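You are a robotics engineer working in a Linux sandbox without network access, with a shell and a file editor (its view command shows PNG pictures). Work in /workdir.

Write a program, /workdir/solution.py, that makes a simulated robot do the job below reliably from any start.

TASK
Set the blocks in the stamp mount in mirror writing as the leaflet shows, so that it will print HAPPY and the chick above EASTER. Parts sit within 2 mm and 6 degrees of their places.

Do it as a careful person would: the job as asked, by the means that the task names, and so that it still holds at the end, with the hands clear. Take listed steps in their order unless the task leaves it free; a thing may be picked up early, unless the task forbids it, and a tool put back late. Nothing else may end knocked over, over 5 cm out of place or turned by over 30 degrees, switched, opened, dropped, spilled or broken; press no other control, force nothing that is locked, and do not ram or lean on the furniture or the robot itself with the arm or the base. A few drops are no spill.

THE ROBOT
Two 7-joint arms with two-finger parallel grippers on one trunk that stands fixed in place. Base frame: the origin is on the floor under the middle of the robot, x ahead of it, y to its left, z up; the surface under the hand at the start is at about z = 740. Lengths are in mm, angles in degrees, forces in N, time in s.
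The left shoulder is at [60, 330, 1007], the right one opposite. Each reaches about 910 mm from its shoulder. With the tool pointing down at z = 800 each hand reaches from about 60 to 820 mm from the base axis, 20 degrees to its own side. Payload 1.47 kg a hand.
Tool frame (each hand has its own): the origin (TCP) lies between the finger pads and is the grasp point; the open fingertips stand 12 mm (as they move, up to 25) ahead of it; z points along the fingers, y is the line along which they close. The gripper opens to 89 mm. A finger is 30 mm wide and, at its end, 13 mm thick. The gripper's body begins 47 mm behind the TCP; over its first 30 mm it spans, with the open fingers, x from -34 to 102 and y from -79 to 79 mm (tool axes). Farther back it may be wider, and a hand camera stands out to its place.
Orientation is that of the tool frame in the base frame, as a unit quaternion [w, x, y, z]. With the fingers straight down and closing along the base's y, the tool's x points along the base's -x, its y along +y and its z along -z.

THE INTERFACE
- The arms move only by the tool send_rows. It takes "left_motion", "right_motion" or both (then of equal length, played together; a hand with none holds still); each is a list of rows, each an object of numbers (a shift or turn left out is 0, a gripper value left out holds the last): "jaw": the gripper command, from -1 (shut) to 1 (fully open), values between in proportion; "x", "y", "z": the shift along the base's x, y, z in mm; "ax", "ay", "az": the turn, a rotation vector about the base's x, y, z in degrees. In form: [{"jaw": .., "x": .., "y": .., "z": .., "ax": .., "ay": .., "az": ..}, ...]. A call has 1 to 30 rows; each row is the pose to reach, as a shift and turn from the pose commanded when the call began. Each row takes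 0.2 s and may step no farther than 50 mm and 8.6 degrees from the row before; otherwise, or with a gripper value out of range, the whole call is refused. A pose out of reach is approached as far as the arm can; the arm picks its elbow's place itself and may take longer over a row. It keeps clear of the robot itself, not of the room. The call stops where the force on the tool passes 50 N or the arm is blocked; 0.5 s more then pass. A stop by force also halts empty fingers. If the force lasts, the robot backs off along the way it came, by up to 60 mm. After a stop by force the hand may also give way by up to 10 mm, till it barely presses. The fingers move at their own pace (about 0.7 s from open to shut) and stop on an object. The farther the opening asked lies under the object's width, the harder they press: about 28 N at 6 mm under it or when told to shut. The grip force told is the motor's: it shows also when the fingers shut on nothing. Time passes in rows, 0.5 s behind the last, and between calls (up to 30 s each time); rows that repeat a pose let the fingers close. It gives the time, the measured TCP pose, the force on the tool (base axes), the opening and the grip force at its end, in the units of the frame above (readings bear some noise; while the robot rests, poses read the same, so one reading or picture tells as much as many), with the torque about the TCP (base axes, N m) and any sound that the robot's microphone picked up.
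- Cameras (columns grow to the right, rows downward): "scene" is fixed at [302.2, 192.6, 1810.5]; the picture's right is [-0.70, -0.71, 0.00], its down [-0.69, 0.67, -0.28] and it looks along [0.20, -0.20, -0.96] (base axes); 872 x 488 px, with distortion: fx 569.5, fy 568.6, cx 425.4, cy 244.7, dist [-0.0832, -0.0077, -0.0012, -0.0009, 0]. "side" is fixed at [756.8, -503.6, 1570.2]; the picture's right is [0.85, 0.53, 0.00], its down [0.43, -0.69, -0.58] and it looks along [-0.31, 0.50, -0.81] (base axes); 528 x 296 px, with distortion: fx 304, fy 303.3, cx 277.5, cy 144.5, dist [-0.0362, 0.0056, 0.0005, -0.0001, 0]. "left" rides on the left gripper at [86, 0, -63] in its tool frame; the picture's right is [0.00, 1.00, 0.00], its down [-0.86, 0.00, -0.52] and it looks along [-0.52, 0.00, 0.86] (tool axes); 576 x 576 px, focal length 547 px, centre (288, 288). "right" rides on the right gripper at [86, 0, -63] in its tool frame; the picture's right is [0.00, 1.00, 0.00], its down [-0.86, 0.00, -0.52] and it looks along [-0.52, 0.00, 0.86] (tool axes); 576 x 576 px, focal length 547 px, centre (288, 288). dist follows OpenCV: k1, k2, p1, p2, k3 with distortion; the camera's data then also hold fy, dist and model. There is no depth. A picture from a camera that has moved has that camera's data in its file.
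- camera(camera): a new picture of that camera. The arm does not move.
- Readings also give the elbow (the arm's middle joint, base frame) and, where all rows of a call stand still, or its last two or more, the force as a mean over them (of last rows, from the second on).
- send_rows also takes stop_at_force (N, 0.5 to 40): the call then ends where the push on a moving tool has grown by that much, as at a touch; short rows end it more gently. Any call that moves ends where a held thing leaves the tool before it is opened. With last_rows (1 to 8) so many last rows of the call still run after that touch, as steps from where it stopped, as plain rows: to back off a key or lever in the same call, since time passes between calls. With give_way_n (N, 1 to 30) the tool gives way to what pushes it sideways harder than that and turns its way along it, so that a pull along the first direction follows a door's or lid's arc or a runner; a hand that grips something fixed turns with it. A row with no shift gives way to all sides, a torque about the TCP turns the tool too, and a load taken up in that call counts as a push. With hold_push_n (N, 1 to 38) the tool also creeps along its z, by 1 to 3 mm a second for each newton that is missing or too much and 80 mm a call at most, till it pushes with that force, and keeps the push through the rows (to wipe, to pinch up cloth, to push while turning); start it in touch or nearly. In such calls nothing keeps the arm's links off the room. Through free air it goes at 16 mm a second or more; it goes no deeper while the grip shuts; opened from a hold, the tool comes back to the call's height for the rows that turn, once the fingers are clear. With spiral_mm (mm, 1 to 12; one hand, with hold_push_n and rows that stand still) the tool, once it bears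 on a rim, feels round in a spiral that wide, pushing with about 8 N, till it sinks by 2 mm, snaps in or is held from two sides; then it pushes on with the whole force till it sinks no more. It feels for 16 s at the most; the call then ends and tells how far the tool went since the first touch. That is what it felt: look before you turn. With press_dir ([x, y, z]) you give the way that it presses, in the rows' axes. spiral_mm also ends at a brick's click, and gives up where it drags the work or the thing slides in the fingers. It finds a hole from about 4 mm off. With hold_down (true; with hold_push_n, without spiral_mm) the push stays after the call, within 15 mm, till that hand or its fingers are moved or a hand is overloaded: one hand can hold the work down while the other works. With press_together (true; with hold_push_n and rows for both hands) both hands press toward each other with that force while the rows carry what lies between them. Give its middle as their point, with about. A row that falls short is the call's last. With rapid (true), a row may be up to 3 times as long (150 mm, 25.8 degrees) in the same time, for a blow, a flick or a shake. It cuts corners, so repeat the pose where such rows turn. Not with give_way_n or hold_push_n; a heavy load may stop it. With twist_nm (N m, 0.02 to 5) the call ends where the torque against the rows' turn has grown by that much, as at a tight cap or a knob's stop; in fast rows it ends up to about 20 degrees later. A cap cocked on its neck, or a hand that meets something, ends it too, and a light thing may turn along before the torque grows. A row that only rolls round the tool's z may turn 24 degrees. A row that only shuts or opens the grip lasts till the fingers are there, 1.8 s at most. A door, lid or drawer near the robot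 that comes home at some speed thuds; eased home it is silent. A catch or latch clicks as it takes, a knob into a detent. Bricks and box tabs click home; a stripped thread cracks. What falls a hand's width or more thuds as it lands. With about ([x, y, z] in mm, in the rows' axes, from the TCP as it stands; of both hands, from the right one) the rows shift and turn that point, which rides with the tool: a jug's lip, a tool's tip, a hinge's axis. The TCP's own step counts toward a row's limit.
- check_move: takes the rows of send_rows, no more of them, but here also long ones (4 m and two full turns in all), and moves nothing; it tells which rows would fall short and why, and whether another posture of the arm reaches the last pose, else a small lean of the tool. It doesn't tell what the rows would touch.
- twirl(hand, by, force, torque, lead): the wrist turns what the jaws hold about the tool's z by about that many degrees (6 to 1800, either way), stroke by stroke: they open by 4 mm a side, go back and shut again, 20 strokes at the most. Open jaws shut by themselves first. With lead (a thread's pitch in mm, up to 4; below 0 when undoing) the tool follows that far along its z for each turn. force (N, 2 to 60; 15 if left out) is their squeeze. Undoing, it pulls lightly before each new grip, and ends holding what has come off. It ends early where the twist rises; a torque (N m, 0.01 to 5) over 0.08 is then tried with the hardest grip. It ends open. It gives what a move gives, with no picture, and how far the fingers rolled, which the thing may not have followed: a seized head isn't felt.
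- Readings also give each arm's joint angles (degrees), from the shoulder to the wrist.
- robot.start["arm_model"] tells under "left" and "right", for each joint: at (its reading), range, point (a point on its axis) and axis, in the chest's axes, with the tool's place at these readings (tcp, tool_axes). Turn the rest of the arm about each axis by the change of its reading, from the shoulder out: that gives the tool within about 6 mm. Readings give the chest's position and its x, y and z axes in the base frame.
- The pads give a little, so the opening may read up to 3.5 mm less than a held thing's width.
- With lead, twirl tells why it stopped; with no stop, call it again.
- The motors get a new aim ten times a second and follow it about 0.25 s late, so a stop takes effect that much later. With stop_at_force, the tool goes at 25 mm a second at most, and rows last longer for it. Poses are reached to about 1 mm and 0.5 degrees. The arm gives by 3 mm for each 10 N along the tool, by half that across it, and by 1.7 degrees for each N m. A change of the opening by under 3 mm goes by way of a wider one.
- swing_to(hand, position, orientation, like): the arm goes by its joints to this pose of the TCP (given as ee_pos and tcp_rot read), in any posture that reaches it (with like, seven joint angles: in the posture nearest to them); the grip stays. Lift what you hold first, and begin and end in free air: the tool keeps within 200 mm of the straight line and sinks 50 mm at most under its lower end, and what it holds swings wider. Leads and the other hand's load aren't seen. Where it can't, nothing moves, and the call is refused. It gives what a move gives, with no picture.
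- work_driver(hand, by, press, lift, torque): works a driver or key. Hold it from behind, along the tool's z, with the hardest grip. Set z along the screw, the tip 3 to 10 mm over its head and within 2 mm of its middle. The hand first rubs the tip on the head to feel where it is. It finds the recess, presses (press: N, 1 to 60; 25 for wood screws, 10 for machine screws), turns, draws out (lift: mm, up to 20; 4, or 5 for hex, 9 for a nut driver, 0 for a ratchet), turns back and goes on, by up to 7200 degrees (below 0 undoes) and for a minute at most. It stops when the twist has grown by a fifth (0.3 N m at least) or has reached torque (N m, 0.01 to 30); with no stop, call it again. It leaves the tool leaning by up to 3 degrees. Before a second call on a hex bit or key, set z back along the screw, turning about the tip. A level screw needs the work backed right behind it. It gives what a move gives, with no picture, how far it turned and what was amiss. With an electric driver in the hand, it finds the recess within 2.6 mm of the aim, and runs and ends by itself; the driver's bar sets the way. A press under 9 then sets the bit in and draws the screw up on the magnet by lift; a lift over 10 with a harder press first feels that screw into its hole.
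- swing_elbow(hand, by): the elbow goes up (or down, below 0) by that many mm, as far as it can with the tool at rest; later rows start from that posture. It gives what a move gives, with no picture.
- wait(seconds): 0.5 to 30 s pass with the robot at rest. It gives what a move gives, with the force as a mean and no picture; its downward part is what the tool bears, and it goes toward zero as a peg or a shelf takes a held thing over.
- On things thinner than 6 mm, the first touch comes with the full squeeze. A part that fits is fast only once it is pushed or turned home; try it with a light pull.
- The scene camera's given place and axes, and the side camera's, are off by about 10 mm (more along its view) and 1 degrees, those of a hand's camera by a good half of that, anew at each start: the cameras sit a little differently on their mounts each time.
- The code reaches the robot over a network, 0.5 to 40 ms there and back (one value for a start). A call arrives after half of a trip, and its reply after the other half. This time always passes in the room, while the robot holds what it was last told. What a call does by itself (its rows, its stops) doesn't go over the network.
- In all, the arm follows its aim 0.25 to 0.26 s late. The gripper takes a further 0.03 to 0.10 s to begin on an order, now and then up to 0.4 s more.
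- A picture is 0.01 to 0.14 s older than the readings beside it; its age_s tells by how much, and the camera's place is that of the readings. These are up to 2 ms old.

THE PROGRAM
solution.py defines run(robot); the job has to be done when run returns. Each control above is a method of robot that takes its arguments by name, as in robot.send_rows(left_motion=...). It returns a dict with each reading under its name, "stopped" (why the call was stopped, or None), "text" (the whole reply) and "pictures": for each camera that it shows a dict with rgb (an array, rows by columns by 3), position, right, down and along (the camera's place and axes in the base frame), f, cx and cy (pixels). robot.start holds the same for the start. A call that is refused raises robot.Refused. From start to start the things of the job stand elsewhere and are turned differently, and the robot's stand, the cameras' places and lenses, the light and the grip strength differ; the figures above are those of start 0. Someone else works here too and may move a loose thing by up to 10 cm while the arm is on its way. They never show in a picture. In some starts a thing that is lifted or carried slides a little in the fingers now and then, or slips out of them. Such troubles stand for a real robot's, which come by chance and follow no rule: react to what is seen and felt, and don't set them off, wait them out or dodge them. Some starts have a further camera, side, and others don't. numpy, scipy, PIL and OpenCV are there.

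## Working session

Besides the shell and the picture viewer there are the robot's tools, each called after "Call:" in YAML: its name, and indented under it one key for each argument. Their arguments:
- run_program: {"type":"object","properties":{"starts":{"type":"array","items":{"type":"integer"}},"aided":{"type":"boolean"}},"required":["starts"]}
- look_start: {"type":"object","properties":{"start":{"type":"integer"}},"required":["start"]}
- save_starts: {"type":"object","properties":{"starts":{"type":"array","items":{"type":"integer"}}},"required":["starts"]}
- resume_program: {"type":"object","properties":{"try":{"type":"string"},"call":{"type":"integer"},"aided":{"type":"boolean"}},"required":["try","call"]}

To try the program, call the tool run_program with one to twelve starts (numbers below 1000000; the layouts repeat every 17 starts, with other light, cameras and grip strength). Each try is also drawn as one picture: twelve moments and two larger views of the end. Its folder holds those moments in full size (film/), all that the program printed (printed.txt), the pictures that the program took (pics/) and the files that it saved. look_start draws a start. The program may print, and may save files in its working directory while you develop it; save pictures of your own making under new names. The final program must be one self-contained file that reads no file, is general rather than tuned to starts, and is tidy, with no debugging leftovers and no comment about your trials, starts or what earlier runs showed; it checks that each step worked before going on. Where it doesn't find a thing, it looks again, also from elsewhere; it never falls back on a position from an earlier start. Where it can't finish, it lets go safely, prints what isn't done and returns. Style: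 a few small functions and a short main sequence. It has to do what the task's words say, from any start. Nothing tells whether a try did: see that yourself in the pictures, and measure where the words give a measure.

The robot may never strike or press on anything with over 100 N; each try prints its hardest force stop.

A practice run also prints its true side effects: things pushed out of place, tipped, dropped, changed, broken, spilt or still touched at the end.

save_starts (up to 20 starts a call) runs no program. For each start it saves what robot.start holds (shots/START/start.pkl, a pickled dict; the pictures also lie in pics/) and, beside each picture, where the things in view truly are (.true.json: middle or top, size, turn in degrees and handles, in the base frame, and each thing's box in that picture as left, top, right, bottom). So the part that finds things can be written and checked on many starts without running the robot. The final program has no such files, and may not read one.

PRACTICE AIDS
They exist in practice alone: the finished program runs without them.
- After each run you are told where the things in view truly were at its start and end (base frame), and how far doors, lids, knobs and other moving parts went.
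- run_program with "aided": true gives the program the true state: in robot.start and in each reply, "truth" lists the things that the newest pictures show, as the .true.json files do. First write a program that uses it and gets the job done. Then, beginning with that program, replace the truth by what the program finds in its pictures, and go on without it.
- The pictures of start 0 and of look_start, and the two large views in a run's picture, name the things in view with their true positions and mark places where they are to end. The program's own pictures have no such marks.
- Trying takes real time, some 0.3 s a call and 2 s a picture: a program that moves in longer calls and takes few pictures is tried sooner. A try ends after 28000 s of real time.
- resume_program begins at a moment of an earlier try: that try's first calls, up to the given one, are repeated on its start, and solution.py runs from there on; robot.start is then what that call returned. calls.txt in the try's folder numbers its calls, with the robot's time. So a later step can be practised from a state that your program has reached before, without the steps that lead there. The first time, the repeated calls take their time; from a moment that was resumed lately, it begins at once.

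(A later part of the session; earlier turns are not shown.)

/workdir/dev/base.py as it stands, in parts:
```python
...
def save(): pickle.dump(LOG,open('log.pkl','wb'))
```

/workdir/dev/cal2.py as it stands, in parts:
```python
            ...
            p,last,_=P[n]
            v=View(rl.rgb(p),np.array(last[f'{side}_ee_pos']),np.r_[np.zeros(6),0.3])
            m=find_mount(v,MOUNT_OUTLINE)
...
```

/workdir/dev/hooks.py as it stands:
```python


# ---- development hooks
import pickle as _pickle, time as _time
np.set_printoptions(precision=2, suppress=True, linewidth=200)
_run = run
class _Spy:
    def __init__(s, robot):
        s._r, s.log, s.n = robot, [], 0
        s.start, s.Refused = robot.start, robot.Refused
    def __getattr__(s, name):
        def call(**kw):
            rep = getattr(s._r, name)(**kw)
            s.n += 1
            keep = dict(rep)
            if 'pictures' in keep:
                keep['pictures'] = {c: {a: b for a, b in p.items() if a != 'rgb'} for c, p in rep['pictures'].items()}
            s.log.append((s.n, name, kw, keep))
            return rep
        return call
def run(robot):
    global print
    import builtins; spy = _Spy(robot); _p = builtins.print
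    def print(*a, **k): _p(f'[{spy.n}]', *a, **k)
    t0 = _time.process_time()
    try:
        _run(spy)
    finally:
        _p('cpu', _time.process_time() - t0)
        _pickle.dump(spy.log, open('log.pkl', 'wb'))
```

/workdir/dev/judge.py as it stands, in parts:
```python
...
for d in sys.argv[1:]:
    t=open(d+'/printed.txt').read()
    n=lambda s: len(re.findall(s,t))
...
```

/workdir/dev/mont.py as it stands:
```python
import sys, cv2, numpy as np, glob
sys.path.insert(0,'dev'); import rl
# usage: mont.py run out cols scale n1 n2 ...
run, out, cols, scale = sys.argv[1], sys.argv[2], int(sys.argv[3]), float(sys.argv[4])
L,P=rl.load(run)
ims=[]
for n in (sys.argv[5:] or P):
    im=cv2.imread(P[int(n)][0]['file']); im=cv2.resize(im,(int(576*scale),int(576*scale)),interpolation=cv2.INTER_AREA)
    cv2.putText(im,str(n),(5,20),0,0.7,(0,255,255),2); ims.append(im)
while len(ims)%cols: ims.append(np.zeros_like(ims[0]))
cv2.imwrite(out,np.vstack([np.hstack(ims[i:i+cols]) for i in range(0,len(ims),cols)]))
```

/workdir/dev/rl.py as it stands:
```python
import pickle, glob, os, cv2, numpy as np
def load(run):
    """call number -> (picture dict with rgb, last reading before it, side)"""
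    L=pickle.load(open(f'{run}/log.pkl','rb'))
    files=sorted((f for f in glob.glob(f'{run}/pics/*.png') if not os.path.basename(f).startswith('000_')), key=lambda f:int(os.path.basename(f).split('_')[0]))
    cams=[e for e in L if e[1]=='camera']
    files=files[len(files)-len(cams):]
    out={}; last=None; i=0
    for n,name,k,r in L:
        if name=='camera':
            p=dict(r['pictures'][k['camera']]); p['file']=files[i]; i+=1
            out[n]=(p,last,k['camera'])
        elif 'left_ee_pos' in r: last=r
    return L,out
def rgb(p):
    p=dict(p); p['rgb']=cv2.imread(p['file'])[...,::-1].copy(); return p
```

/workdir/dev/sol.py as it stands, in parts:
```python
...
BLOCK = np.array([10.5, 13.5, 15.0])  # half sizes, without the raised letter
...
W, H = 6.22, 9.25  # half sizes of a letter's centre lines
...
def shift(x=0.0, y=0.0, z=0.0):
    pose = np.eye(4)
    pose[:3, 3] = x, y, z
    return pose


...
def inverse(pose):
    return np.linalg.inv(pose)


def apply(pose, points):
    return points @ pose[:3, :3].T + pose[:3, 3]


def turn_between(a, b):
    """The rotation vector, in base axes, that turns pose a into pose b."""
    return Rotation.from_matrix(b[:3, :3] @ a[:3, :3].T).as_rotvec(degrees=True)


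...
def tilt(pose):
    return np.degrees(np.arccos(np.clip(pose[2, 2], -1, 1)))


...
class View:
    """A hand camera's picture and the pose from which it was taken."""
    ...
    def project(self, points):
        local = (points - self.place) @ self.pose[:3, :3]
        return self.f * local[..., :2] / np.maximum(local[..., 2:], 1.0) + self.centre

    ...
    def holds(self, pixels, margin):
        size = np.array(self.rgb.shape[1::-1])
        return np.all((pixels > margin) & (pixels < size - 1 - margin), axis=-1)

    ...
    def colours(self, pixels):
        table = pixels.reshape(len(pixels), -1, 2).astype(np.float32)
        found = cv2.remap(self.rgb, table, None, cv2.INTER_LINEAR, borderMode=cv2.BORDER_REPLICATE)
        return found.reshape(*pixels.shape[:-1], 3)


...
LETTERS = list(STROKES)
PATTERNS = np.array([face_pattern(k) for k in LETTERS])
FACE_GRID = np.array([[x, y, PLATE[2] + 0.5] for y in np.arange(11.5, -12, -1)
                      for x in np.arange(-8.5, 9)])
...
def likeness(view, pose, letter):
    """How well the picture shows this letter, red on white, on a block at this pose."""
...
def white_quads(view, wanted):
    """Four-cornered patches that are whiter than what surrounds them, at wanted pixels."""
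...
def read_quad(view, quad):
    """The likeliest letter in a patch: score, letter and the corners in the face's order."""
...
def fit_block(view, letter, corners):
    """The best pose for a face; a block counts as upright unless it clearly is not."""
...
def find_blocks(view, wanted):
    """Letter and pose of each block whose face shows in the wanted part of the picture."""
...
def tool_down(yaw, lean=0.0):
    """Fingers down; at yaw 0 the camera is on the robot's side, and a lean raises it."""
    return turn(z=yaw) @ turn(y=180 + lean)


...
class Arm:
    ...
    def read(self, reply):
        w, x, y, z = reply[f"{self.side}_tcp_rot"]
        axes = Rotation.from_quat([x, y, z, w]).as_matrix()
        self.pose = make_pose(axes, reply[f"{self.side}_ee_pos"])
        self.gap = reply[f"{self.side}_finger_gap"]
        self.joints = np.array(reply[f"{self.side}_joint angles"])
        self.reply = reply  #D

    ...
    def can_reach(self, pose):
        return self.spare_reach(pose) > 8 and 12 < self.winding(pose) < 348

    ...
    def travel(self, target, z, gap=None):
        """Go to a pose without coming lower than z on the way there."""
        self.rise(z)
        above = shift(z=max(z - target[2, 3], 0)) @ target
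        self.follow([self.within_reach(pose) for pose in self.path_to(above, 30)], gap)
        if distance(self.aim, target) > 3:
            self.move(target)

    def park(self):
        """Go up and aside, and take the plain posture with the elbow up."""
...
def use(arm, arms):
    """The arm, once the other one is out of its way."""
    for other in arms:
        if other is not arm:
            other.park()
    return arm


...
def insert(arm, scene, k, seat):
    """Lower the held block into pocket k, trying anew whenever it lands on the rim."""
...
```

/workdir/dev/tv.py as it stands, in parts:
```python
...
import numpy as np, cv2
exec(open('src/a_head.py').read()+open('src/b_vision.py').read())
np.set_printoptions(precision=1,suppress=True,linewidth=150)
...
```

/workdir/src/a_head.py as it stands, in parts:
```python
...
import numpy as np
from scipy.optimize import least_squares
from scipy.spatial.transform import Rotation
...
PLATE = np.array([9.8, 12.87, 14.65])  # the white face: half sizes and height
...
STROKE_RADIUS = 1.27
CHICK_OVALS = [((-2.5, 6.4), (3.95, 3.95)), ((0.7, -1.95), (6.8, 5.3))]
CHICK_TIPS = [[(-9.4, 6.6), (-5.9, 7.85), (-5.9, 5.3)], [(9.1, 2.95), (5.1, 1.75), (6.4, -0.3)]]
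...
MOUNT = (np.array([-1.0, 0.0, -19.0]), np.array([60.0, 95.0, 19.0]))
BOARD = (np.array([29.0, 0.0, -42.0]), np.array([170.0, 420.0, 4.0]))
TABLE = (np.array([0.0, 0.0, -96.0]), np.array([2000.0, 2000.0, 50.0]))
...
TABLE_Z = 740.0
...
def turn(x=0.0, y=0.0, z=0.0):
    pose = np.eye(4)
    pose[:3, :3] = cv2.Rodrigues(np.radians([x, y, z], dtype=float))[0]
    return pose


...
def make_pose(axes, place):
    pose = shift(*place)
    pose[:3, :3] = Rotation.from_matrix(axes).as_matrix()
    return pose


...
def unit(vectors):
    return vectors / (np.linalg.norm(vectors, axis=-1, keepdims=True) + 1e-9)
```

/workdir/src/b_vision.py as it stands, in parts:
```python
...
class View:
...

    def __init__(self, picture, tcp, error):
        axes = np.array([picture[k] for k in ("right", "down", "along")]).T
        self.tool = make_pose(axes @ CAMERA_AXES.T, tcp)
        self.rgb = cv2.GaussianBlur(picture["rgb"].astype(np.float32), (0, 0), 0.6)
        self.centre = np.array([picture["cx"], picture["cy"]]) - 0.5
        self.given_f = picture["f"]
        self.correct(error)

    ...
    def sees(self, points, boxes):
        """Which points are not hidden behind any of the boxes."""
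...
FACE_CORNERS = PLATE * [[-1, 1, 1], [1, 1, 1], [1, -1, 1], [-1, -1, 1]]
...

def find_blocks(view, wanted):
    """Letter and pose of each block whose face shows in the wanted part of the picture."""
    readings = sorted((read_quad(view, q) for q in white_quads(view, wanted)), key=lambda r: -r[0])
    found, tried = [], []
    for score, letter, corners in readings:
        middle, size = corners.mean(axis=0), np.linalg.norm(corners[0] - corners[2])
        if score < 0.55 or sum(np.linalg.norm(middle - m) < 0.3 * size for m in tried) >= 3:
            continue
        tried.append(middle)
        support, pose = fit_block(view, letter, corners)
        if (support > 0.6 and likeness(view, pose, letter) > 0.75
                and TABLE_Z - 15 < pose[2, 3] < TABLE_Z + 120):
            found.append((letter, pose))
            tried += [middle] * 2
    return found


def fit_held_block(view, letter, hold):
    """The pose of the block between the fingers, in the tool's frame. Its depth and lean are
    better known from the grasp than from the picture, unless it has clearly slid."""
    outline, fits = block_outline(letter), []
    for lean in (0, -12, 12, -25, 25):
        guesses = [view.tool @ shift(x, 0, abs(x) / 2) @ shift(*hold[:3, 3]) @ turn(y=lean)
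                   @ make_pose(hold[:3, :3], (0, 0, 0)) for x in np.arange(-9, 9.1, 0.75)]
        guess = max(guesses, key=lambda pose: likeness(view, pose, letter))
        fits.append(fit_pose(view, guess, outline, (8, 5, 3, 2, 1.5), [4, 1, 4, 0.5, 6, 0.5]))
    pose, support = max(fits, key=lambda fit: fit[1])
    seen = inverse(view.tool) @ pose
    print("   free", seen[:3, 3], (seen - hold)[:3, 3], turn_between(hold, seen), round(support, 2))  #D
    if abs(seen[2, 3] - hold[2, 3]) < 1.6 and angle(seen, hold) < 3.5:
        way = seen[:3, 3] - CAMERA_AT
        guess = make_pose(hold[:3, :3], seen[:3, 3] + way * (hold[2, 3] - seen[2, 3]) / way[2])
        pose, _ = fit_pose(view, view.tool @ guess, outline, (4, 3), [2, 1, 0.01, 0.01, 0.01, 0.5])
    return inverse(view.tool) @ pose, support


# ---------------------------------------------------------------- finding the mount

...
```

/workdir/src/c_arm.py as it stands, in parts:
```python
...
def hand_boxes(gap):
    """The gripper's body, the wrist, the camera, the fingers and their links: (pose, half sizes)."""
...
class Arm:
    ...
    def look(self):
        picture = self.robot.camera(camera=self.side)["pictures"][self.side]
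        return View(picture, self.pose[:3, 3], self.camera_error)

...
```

```bash
cd /workdir && cat > dev/col.py <<'E'
import sys; sys.path.insert(0,'dev'); import rl, numpy as np, re, pickle
from sol import *
np.set_printoptions(precision=2, suppress=True, linewidth=200)
out=[]
for run in sys.argv[1:]:
    L,P=rl.load(run)
    txt=open(run+'/printed.txt').read()
    err={s:np.array([float(x) for x in e.split()]) for s,e in re.findall(r'calibrated (\w+) \[([^\]]*)\]',txt)}
    ns=[n for n in P if n<330]
    for n in ns[::2][:45]:
        p,last,side=P[n]
        v=View(rl.rgb(p),np.array(last[f'{side}_ee_pos']),err[side])
        for letter,pose in find_blocks(v,lambda p:True):
            if tilt(pose)>3 or pose[2,3]>770: continue
            eye=apply(inverse(pose),v.place)
            for ax in (0,1):
                s=np.sign(eye[ax])
                if (abs(eye[ax])-BLOCK[ax])/np.linalg.norm(eye)<0.3: continue
                pts=np.zeros((9,3)); pts[:,ax]=s*BLOCK[ax]; pts[:,1-ax]=np.tile([-6,0,6],3); pts[:,2]=np.repeat([-6,0,6],3)
                px=v.project(apply(pose,pts))
                if not v.holds(px,3).all(): continue
                c=np.median(v.colours(px),axis=0)
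                wood=np.median(v.rgb[::8,::8].reshape(-1,3),axis=0)
                fc=v.colours(v.project(apply(pose,FACE_GRID)))[PATTERNS[LETTERS.index(letter)]>0.02]
                out.append((run,n,letter,c,wood,np.median(fc,axis=0)))
pickle.dump(out,open('dev/col.pkl','wb'))
E
time python3 dev/col.py runs/007_start0 runs/008_start[13456] && python3 - <<'E'
import pickle, numpy as np, cv2
o=pickle.load(open('/workdir/dev/col.pkl','rb'))
np.set_printoptions(precision=2, suppress=True, linewidth=200)
ch=lambda c: np.log([(c[0]+4)/(c[1]+4),(c[2]+4)/(c[1]+4)])
for L in "HAPY*ESTR":
    X=np.array([ch(c) for r,n,l,c,w,f in o if l==L]); W=np.array([ch(c)-ch(w) for r,n,l,c,w,f in o if l==L]); B=np.array([c.sum()/w.sum() for r,n,l,c,w,f in o if l==L])
    print(L,len(X),np.median(X,0),X.std(0),'rel wood',np.median(W,0),W.std(0),'bright',np.percentile(B,[5,50,95]))
X=np.array([ch(w) for r,n,l,c,w,f in o]); print('wood',np.median(X,0),X.std(0))
X=np.array([ch(f) for r,n,l,c,w,f in o]); print('white',np.median(X,0),X.std(0))
im=np.full((800,800,3),255,np.uint8)
for r,n,l,c,w,f in o:
    for cc,rad in ((c,3),(w,2),(f,1)):
        x,y=ch(cc); cv2.circle(im,(int(400+x*220),int(300-y*220)),rad,tuple(int(v) for v in cc[::-1]),-1)
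cv2.imwrite('/workdir/v/c.png',im)
E
```

```text
H 23 [-0.42  0.4 ] [0.07 0.04] rel wood [-0.67  0.68] [0.07 0.04] bright [0.49 0.92 1.07]
A 43 [0.54 0.13] [0.05 0.04] rel wood [0.29 0.48] [0.03 0.08] bright [0.84 1.09 1.34]
P 50 [-0.5  -0.79] [0.08 0.08] rel wood [-0.76 -0.47] [0.07 0.07] bright [0.38 0.55 0.79]
Y 43 [ 0.63 -0.83] [0.1  0.19] rel wood [ 0.39 -0.54] [0.1  0.19] bright [0.43 0.66 1.08]
* 24 [ 0.22 -1.4 ] [0.04 0.29] rel wood [-0.01 -1.05] [0.03 0.28] bright [0.62 0.89 1.07]
E 35 [0.43 0.55] [0.05 0.06] rel wood [0.19 0.87] [0.03 0.06] bright [0.48 0.75 1.08]
S 19 [-0.79 -0.08] [0.14 0.05] rel wood [-1.04  0.25] [0.14 0.05] bright [0.41 0.59 0.96]
T 32 [ 1.2  -0.15] [0.11 0.08] rel wood [0.92 0.12] [0.12 0.07] bright [0.36 0.54 0.75]
R 13 [ 0.44 -0.42] [0.05 0.07] rel wood [ 0.23 -0.11] [0.03 0.06] bright [0.35 0.49 0.73]
wood [ 0.25 -0.29] [0.04 0.05]
white [ 0.06 -0.04] [0.04 0.04]
real	5m38.714s
user	5m30.824s
sys	0m2.599s
```

View /workdir/v/c.png

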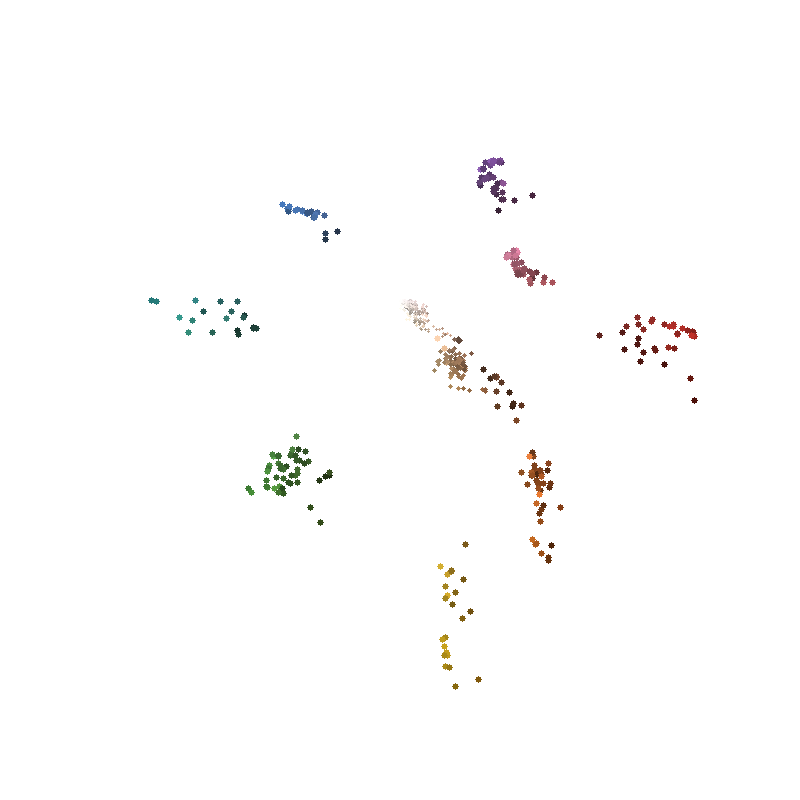

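```bash
cd /workdir && cat > dev/exp_move.py <<'E'

def run(robot):
    arms = [Arm(robot, "right"), Arm(robot, "left")]
    rng = np.random.default_rng(1)
    for arm in arms:
        arm.park()
    out = []
    for arm in arms:
        use(arm, arms)
        for trial in range(10):
            target = shift(rng.uniform(380, 520), rng.uniform(-100, 100), 900) @ tool_down(rng.choice([0, 180]) + 180 * 0)
            if not arm.can_reach(target):
                target = shift(*target[:3, 3]) @ tool_down(180)
            arm.travel(target, 900)
            row = []
            def step(dx, dy, dz, n, **o):
                rows = [dict(x=dx * k / n, y=dy * k / n, z=dz * k / n) for k in range(1, n + 1)]
                arm.read(robot.send_rows(**{arm.side + "_motion": rows}, **o))
                a = arm.pose
                arm.read(robot.wait(seconds=0.5))
                return a, arm.pose
            cmd = arm.aim
            for d, n, o in (((0, 0, 0), 1, {}), ((0, 0, -28), 7, dict(stop_at_force=4)), ((*rng.normal(0, .6, 2), 0), 1, {}), ((0, 0, -2), 1, dict(stop_at_force=6)),
                            ((0, 0, -2), 1, dict(stop_at_force=6)), ((*rng.normal(0, .6, 2), 0), 1, {}), ((0, 0, -4), 1, dict(stop_at_force=6))):
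                a, b = step(*map(float, d), n, **o)
                cmd = shift(*d) @ cmd
                row.append(np.r_[d, (a - cmd)[:3, 3], (b - cmd)[:3, 3], turn_between(cmd, b)])
            arm.aim = cmd
            out.append(row)
    np.save("moves.npy", np.array(out))
E
cat dev/sol.py dev/exp_move.py dev/hooks.py > solution.py
```

```text
(no output)
```

Call:
run_program:
  starts: [2]
  aided: true

```text
start 2: the program ran to its end; ended at 373 s after 335 calls; force stops 0; side effects: none; picture: runs/010_start2/film.png
truly, at the start (base frame, mm): letter block middle [358.0, -166.0, 764.0], turned 2.0 degrees; letter block middle [564.0, 218.0, 764.0], turned -7.0 degrees; letter block middle [519.0, -365.0, 764.0], turned -59.0 degrees; letter block middle [631.0, 37.0, 764.0], turned 168.0 degrees; letter block middle [542.0, -104.0, 764.0], turned 128.0 degrees; chick picture block middle [502.0, 262.0, 764.0], turned 66.0 degrees; letter block middle [552.0, -281.0, 764.0], turned -90.0 degrees; letter block middle [421.0, 63.0, 764.0], turned -88.0 degrees; letter block middle [328.0, -368.0, 764.0], turned 9.0 degrees; letter block middle [470.0, 73.0, 764.0], turned -100.0 degrees; letter block middle [601.0, -342.0, 764.0], turned -70.0 degrees; letter block middle [610.0, -93.0, 764.0], turned -82.0 degrees; stamp mount middle [450.0, -75.0, 767.0], turned -90.0 degrees; stamp parts board middle [480.0, -75.0, 748.0], turned -90.0 degrees
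truly, at the end (base frame, mm): letter block middle [358.0, -166.0, 764.0], turned 2.0 degrees; letter block middle [564.0, 218.0, 764.0], turned -7.0 degrees; letter block middle [519.0, -365.0, 764.0], turned -59.0 degrees; letter block middle [631.0, 37.0, 764.0], turned 168.0 degrees; letter block middle [542.0, -104.0, 764.0], turned 128.0 degrees; chick picture block middle [502.0, 262.0, 764.0], turned 66.0 degrees; letter block middle [552.0, -281.0, 764.0], turned -90.0 degrees; letter block middle [421.0, 63.0, 764.0], turned -88.0 degrees; letter block middle [328.0, -368.0, 764.0], turned 9.0 degrees; letter block middle [470.0, 73.0, 764.0], turned -100.0 degrees; letter block middle [601.0, -342.0, 764.0], turned -70.0 degrees; letter block middle [610.0, -93.0, 764.0], turned -82.0 degrees; stamp mount middle [450.0, -75.0, 767.0], turned -90.0 degrees; stamp parts board middle [480.0, -75.0, 748.0], turned -90.0 degrees; stamp leaflet middle [799.0, 7.0, 873.0], turned -97.0 degrees; blue t-shirt middle [411.0, -788.0, 763.0]
cpu 1.2735892130000002
```

```bash
cd /workdir && python3 - <<'E'
import numpy as np
np.set_printoptions(precision=2, suppress=True, linewidth=200)
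M=np.load('runs/010_start2/moves.npy')
for t in M[:20:2]: print(' | '.join(str(r[6:8]) for r in t))
print('rms settled', np.sqrt((M[:,:,6:9]**2).mean(0)).T)
D=M[:,1:,6:9]-M[:,:-1,6:9]
print('rms change', np.sqrt((D**2).mean(0)).T)
print('rms unsettled-settled', np.sqrt(((M[:,:,3:6]-M[:,:,6:9])**2).mean(0)).T)
for k in (2,5):
    d=M[:,k,:2].ravel(); act=d+D[:,k-1,:2].ravel(); print('gain',k,(d@act)/(d@d))
for k in range(1,7):
    a=(M[:,k-1,6:8]-M[:,:,6:8].mean(1)*0).ravel(); b=M[:,k,6:8].ravel(); print(k,'persist',(a@b)/(a@a))
print('rot rms',np.sqrt((M[:,:,9:]**2).mean(0)).T)
E
```

```text
[ 0.43 -0.04] | [-0.07 -0.24] | [ 0.21 -0.09] | [-0.29 -0.49] | [-0.39 -0.49] | [-0.65 -0.17] | [-0.25 -0.07]
[0.02 0.05] | [0.62 0.15] | [0.5  0.33] | [0.4  0.43] | [0.   0.13] | [0.47 0.28] | [-0.33 -0.32]
[0.54 0.37] | [ 0.04 -0.53] | [-0.09 -0.31] | [-0.09 -0.41] | [-0.09 -0.21] | [-0.22 -0.78] | [-0.02 -0.68]
[-0.27  0.4 ] | [ 0.13 -0.4 ] | [0.17 0.17] | [0.17 0.37] | [ 0.07 -0.13] | [ 0.23 -0.19] | [-0.27 -0.69]
[-0.09  0.13] | [0.31 0.03] | [0.05 0.29] | [0.25 0.19] | [0.35 0.39] | [ 0.06 -0.56] | [ 0.46 -0.06]
[-1.35  0.79] | [-0.05  1.09] | [-0.56  0.94] | [-0.46  0.84] | [-0.36  0.84] | [-0.6   0.42] | [-0.6   0.32]
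[-0.44  0.31] | [-0.44  0.11] | [0.14 0.39] | [0.24 0.39] | [0.14 0.39] | [0.36 0.76] | [0.26 0.56]
[-0.08  0.09] | [-0.88  0.69] | [-0.22  0.75] | [-0.42  0.85] | [-0.22  0.85] | [-0.13  0.83] | [-0.23  0.03]
[-0.1  -0.11] | [-0.3  -0.11] | [-0.09 -0.27] | [-0.79  0.53] | [-0.39  0.03] | [-0.32  0.45] | [0.08 0.15]
[0.14 0.53] | [ 0.24 -0.97] | [ 0.73 -0.46] | [ 0.73 -0.26] | [ 0.73 -0.26] | [ 0.71 -0.43] | [ 0.21 -0.33]
rms settled [[0.43 0.38 0.43 0.44 0.31 0.42 0.32]
 [0.37 0.46 0.44 0.45 0.43 0.49 0.4 ]
 [0.28 0.33 0.32 0.33 0.35 0.36 0.29]]
rms change [[0.55 0.38 0.37 0.23 0.33 0.41]
 [0.57 0.34 0.27 0.2  0.42 0.39]
 [0.44 0.13 0.3  0.34 0.12 0.28]]
rms unsettled-settled [[0.08 0.16 0.05 0.09 0.1  0.17 0.12]
 [0.06 0.17 0.04 0.09 0.09 0.16 0.13]
 [0.06 0.37 0.06 0.22 0.21 0.05 0.19]]
gain 2 0.8595451507396449
gain 5 0.9182111526705025
1 persist 0.07555545515021006
2 persist 0.6688432886109514
3 persist 0.7375901197535566
4 persist 0.7432568764301768
5 persist 0.738041527511045
6 persist 0.4334249556272784
rot rms [[0.08 0.07 0.07 0.07 0.07 0.07 0.07]
 [0.14 0.13 0.13 0.13 0.13 0.13 0.13]
 [0.09 0.1  0.1  0.1  0.1  0.1  0.1 ]]
```

```bash
cd /workdir && python3 - <<'E'
import pickle, numpy as np
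s=pickle.load(open('shots/2/start.pkl','rb'))
m=s['arm_model']['right']
print(type(m)); 
if isinstance(m,dict):
    for k,v in m.items(): print(k,v)
import sys; sys.path.insert(0,'dev'); import rl, glob
J=[]
for run in glob.glob('runs/008*'):
    L,P=rl.load(run)
    J+=[r['right_joint angles'] for n,name,k,r in L if 'right_motion' in k]
J=np.array(J); print(J.min(0),J.max(0))
E
python3 dev/mont.py runs/005_start0 v/m.png 3 1.0 100 122 131 153 199 237
```

```text
<class 'dict'>
at [76.37, -33.72, -43.8, 121.15, -22.69, 84.99, -140.14]
range [[-175.0, 175.0], [-116.0, 118.0], [-175.0, 175.0], [-3.0, 181.0], [-175.0, 175.0], [-95.0, 178.0], [-175.0, 175.0]]
point [[60.0, -330.0, 0.0], [60.0, -330.0, 0.0], [21.7, -488.1, 243.7], [64.4, -466.0, 264.7], [350.2, -266.2, 306.1], [350.2, -266.2, 306.1], [408.5, -217.4, 209.1]]
axis [[0.0, 0.0, 1.0], [-0.9718, 0.2357, 0.0], [-0.1309, -0.5395, 0.8317], [-0.5658, 0.7296, 0.3842], [0.7644, 0.6388, -0.0873], [-0.6412, 0.7673, 0.0], [0.0, 0.0, -1.0]]
slides [False, False, False, False, False, False, False]
tcp [408.5, -217.4, 59.3]
tool_axes [[-1.0, -0.0004, 0.0], [-0.0004, 1.0, 0.0], [0.0, 0.0, -1.0]]
[-139.9  -61.4  -43.1   63.3  -85.1   19.7 -151.8] [ 83.1  65.2 134.7 176.8  69.6  93.2 154.1]
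```

View /workdir/v/m.png

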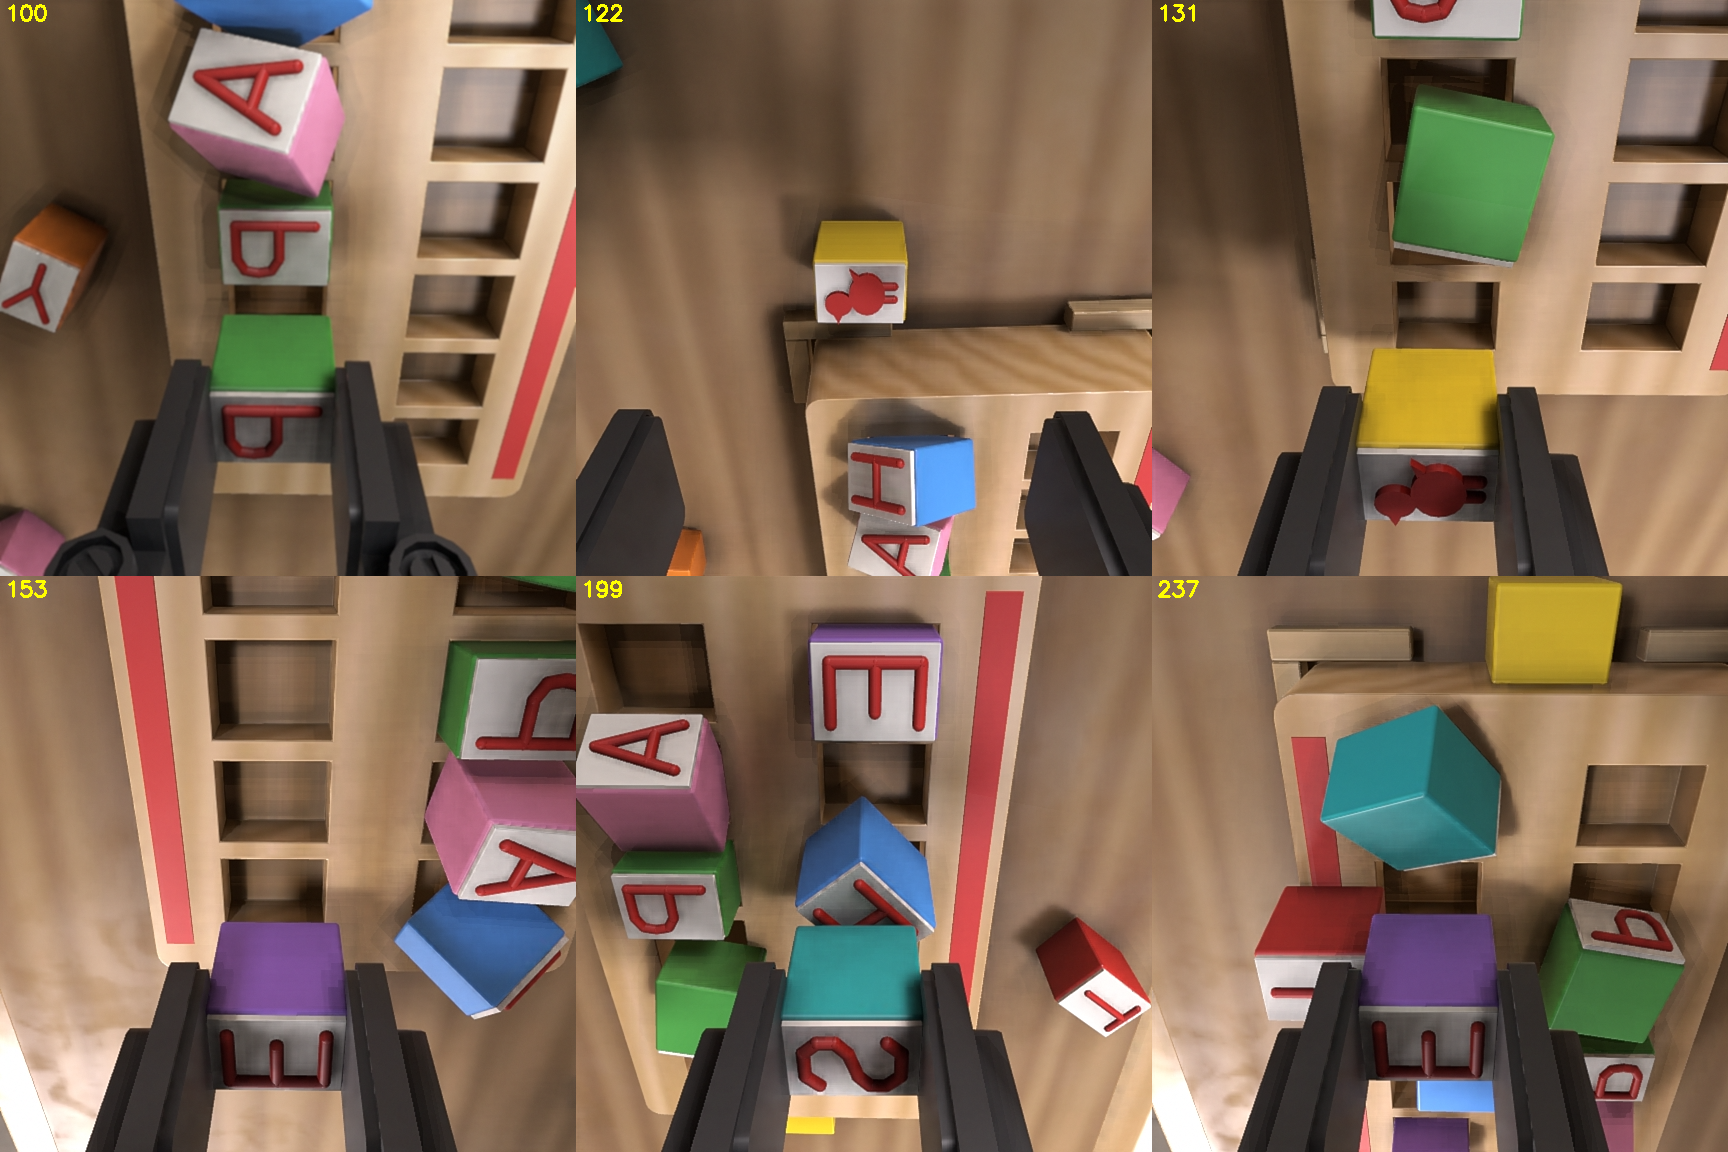

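```bash
cd /workdir && cat >> dev/rl.py <<'E'
def views(run, S):
    """call number -> function giving a View made with module S"""
    import re
    L,P=load(run)
    f=run+'/debug.txt' if os.path.exists(run+'/debug.txt') else run+'/printed.txt'
    err={s:np.array([float(x) for x in e.split()]) for s,e in re.findall(r'calibrated (\w+) \[([^\]]*)\]',open(f).read())}
    def get(n):
        p,last,side=P[n]
        return S.View(rgb(p),np.array(last[f'{side}_ee_pos']),err[side])
    return L,P,get
E
python3 - <<'E'
import sys; sys.path.insert(0,'dev'); import rl, numpy as np, sol
from sol import *
np.set_printoptions(precision=2, suppress=True, linewidth=200)
L,P,get=rl.views('runs/008_start3',sol)
v=get(45)
qs=white_quads(v,lambda p:True)
print(len(qs))
for q in qs:
    s,l,c=read_quad(v,q)
    if s>0.4:
        sup,pose=fit_block(v,l,c); print(round(s,2),l,c.mean(0),round(sup,2),pose[:3,3],likeness(v,pose,l))
print(v.rgb[300,235],v.rgb[300,215],v.rgb[335,270],v.rgb[300,325], v.rgb[322,270])
E
```

```text
81
0.41 * [  4.89 511.86] 0.38 [1247.2   359.69  391.23] 0.0
0.56 * [119.45 411.27] 0.23 [646.14 150.04 755.91] 0.0
0.56 * [281.65 312.34] 0.35 [627.75 211.46 629.06] 0.14159690681567683
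0.41 E [205.65 294.79] 0.19 [708.89 215.32 520.91] 0.0
0.59 A [272.25 303.87] 0.24 [579.88 148.   737.64] 0.0
0.49 * [204.   294.59] 0.14 [602.33 146.65 712.19] 0.0
0.52 T [216.75 248.24] 0.22 [672.81 187.66 526.77] 0.0
0.63 T [271.76 302.74] 0.4 [588.98 157.03 720.44] 0.6403614736613743
0.62 T [271.76 302.34] 0.38 [584.58 153.09 771.32] 0.8098645318684804
0.41 T [293.75 219.14] 0.19 [631.99 235.08 442.63] 0.0
0.43 T [323.57 453.5 ] 0.13 [648.55 279.48 676.02] 0.0
0.61 T [271.74 302.  ] 0.38 [588.84 156.89 720.76] 0.6375273898861358
0.51 P [273.55 286.23] 0.28 [556.21 118.88 792.58] 0.48816594295393545
0.42 P [256.83 227.09] 0.39 [581.3  140.19 739.2 ] 0.0
0.62 T [271.73 302.21] 0.38 [588.74 156.81 720.97] 0.6361374768088237
0.62 T [272.9  295.24] 0.32 [551.77 113.61 800.39] 0.5388570367954131
0.67 H [271.75 302.51] 0.55 [579.34 148.57 746.05] 0.9532478642366791
0.71 T [272.64 297.32] 0.36 [562.37 126.64 784.27] 0.0
0.72 T [272.33 297.77] 0.33 [564.67 129.69 814.47] 0.5031834546908026
0.62 T [ 95.2  463.01] 0.26 [552.74  85.24 897.4 ] 0.0
0.71 T [272.02 297.78] 0.44 [572.14 137.44 756.89] 0.5363837027383502
0.42 T [271.83 296.07] 0.45 [572.32 137.65 756.48] 0.5385994622329953
0.5 A [271.5  291.38] 0.53 [577.01 146.11 739.64] 0.0
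0.6 T [271.73 301.51] 0.44 [585.77 153.39 727.26] 0.6525510858614129
0.66 H [271.96 301.5 ] 0.59 [576.06 143.5  752.94] 0.9760751960774006
0.47 * [453.85 489.3 ] 0.16 [702.95 670.1  427.69] 0.0
0.66 H [271.98 301.5 ] 1.11 [571.79 137.15 761.93] 0.9812450635941994
0.42 P [ 27.96 476.29] 0.2 [647.95 124.05 798.48] 0.0
0.46 P [272.46 283.77] 0.3 [551.95 112.83 801.18] 0.45049182661248155
0.61 H [271.22 297.5 ] 1.11 [571.79 137.14 761.94] 0.9816125591289792
[193.06 177.2  168.19] [72.34 52.16 35.1 ] [104.36  77.28  55.94] [131.45  99.42  73.61] [119.71  46.5   40.04]
```

```bash
cd /workdir && cp -r src src_v2 && python3 - <<'E'
import re
def sub(path, old, new, count=1):
    s=open(path).read()
    assert old in s, (path, old)
    open(path,'w').write(s.replace(old,new,count))

sub('src/a_head.py','''BOARD = (np''','''STOPS = (np.array([-1.0, 0.0, -33.0]), np.array([70.0, 105.0, 5.0]))
BOARD = (np''')
sub('src/a_head.py','''CHICK_OVALS =''','''HUES = {  # log(red / green) and log(blue / green) of the blocks' bodies, less those of the wood
    "H": (-0.67, 0.68), "A": (0.29, 0.48), "P": (-0.76, -0.47), "Y": (0.39, -0.54), "*": (0, -1.05),
    "E": (0.19, 0.87), "S": (-1.04, 0.25), "T": (0.92, 0.12), "R": (0.23, -0.11),
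    "wood": (0, 0), "white": (-0.19, 0.25),
}
CHICK_OVALS =''')

s=open('src/b_vision.py').read()
a=s.index('def find_blocks'); b=s.index('def fit_held_block')
s=s[:a]+'''def confirm_block(view, letter, corners):
    """The pose of a block whose face is thought to have these corners, if the picture bears it out."""
    support, pose = fit_block(view, letter, corners)
    real = support > 0.6 and likeness(view, pose, letter) > 0.75 and -15 < pose[2, 3] - TABLE_Z < 120
    return pose if real else None


def find_blocks(view, wanted):
    """Letter and pose of each block whose face shows in the wanted part of the picture."""
    readings = sorted((read_quad(view, q) for q in white_quads(view, wanted)), key=lambda r: -r[0])
    found, tried = [], []
    for score, letter, corners in readings:
        middle, size = corners.mean(axis=0), np.linalg.norm(corners[0] - corners[2])
        before = [read for read, at in tried if np.linalg.norm(middle - at) < 0.3 * size]
        if score < 0.55 or "done" in before or before.count(letter) >= 3 or len(before) >= 7:
            continue
        pose = confirm_block(view, letter, corners)
        tried.append((letter if pose is None else "done", middle))
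        if pose is not None:
            found.append((letter, pose))
    return found


def faces(view, pose):
    """Whether a block at this pose turns its face to the camera, inside the picture."""
    return (unit(apply(inverse(pose), view.place) - PLATE * [0, 0, 1])[2] > 0.35
            and view.holds(view.project(apply(pose, FACE_CORNERS)), 4).all())


def track_block(view, letter, pose):
    """The pose of a block that is expected near this one, whatever lies behind it; or None."""
    guesses = [shift(x, y) @ pose @ turn(z=yaw) for yaw in (-7, 0, 7)
               for x, y in itertools.product(np.arange(-7.2, 7.3, 1.2), repeat=2)]
    guess = max(guesses, key=lambda guess: likeness(view, guess, letter))
    if likeness(view, guess, letter) < 0.6:
        return None
    return confirm_block(view, letter, view.project(apply(guess, FACE_CORNERS)))


'''+s[b:]
a=s.index('# ---------------------------------------------------------------- finding the mount')
s=s[:a]+'''# ---------------------------------------------------------------- finding a block by its colour

def grid(*axes):
    return np.stack(np.meshgrid(*axes, indexing="ij"), axis=-1)


def colour_mask(view, letter):
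    """The pixels that are nearer to this block's colour than to wood, white or another block's."""
    hue = np.log((view.rgb[..., ::2] + 4) / (view.rgb[..., 1:2] + 4))
    hue -= np.median(hue, axis=(0, 1))
    gaps = {name: np.linalg.norm(hue - other, axis=2) for name, other in HUES.items()}
    return gaps[letter] <= np.min(list(gaps.values()), axis=0)


def occupancy(views, letter, places, obstacles):
    """For a grid of places, the share of the pictures that show this block's colour there."""
    points = places.reshape(-1, 3)
    votes, voters = np.zeros(len(points)), np.zeros(len(points))
    for view in views:
        pixels = view.project(points)
        seen = view.holds(pixels, 1)
        seen[seen] = view.sees(points[seen], obstacles + view.hand)
        columns, rows = np.round(pixels[seen]).astype(int).T
        votes[seen] += colour_mask(view, letter)[rows, columns]
        voters += seen
    return ((votes + 0.3) / (voters + 0.6)).reshape(places.shape[:-1]) ** 2


def fit_body(views, letter, middle, obstacles):
    """The pose near a point in which a block's body best fills what shows its colour, and how well."""
    step, axis = 1.5, np.arange(-36, 36.1, 1.5)
    filled = gaussian_filter(occupancy(views, letter, middle + grid(axis, axis, axis), obstacles), 0.6)
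    body = grid(*[np.linspace(-1, 1, 4)] * 3).reshape(-1, 3) * (BLOCK - [0.8, 0.8, 1.75])
    random = np.random.default_rng(0)
    turns, places = Rotation.random(4000, rng=random), random.normal(0, 4, (4000, 3))
    for spread in np.geomspace(1, 0.05, 12):
        points = np.einsum("nij,kj->ink", turns.as_matrix(), body) + places.T[:, :, None]
        scores = map_coordinates(filled, (points - axis[0]) / step, order=1).mean(axis=1)
        order = np.argsort(-scores)
        best = make_pose(turns[order[0]].as_matrix(), middle + places[order[0]]), scores[order[0]]
        parents = np.repeat(order[:200], 20)
        turns = Rotation.from_rotvec(random.normal(0, 0.15 * spread, (4000, 3))) * turns[parents]
        places = places[parents] + random.normal(0, 2.5 * spread, (4000, 3))
    return best


'''+s[a:]
open('src/b_vision.py','w').write(s)
sub('src/a_head.py','from scipy.optimize','from scipy.ndimage import gaussian_filter, map_coordinates\nfrom scipy.optimize')
sub('src/b_vision.py','def __init__(self, picture, tcp, error):','def __init__(self, picture, tcp, gap, error):')
sub('src/b_vision.py','''        self.rgb = cv2''','''        self.hand = [(self.tool @ pose, half) for pose, half in hand_boxes(gap)]
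        self.rgb = cv2''')
sub('src/c_arm.py','''        picture = self.robot.camera(camera=self.side)["pictures"][self.side]
        return View(picture, self.pose[:3, 3], self.camera_error)''','''        self.read(self.robot.wait(seconds=0.5))  # a move returns before the arm is quite at rest
        picture = self.robot.camera(camera=self.side)["pictures"][self.side]
        return View(picture, self.pose[:3, 3], self.gap, self.camera_error)''')
sub('dev/rl.py',"np.array(last[f'{side}_ee_pos']),err[side])","np.array(last[f'{side}_ee_pos']),last[f'{side}_finger_gap'],err[side])")
E
python3 -c "
from scipy.spatial.transform import Rotation; import numpy as np
print(len(Rotation.random(3, rng=np.random.default_rng(0))))"; sed -n 1,30p src/b_vision.py | head -5
```

```text
3

# ---------------------------------------------------------------- pictures and outlines

class View:
    """A hand camera's picture and the pose from which it was taken."""
```

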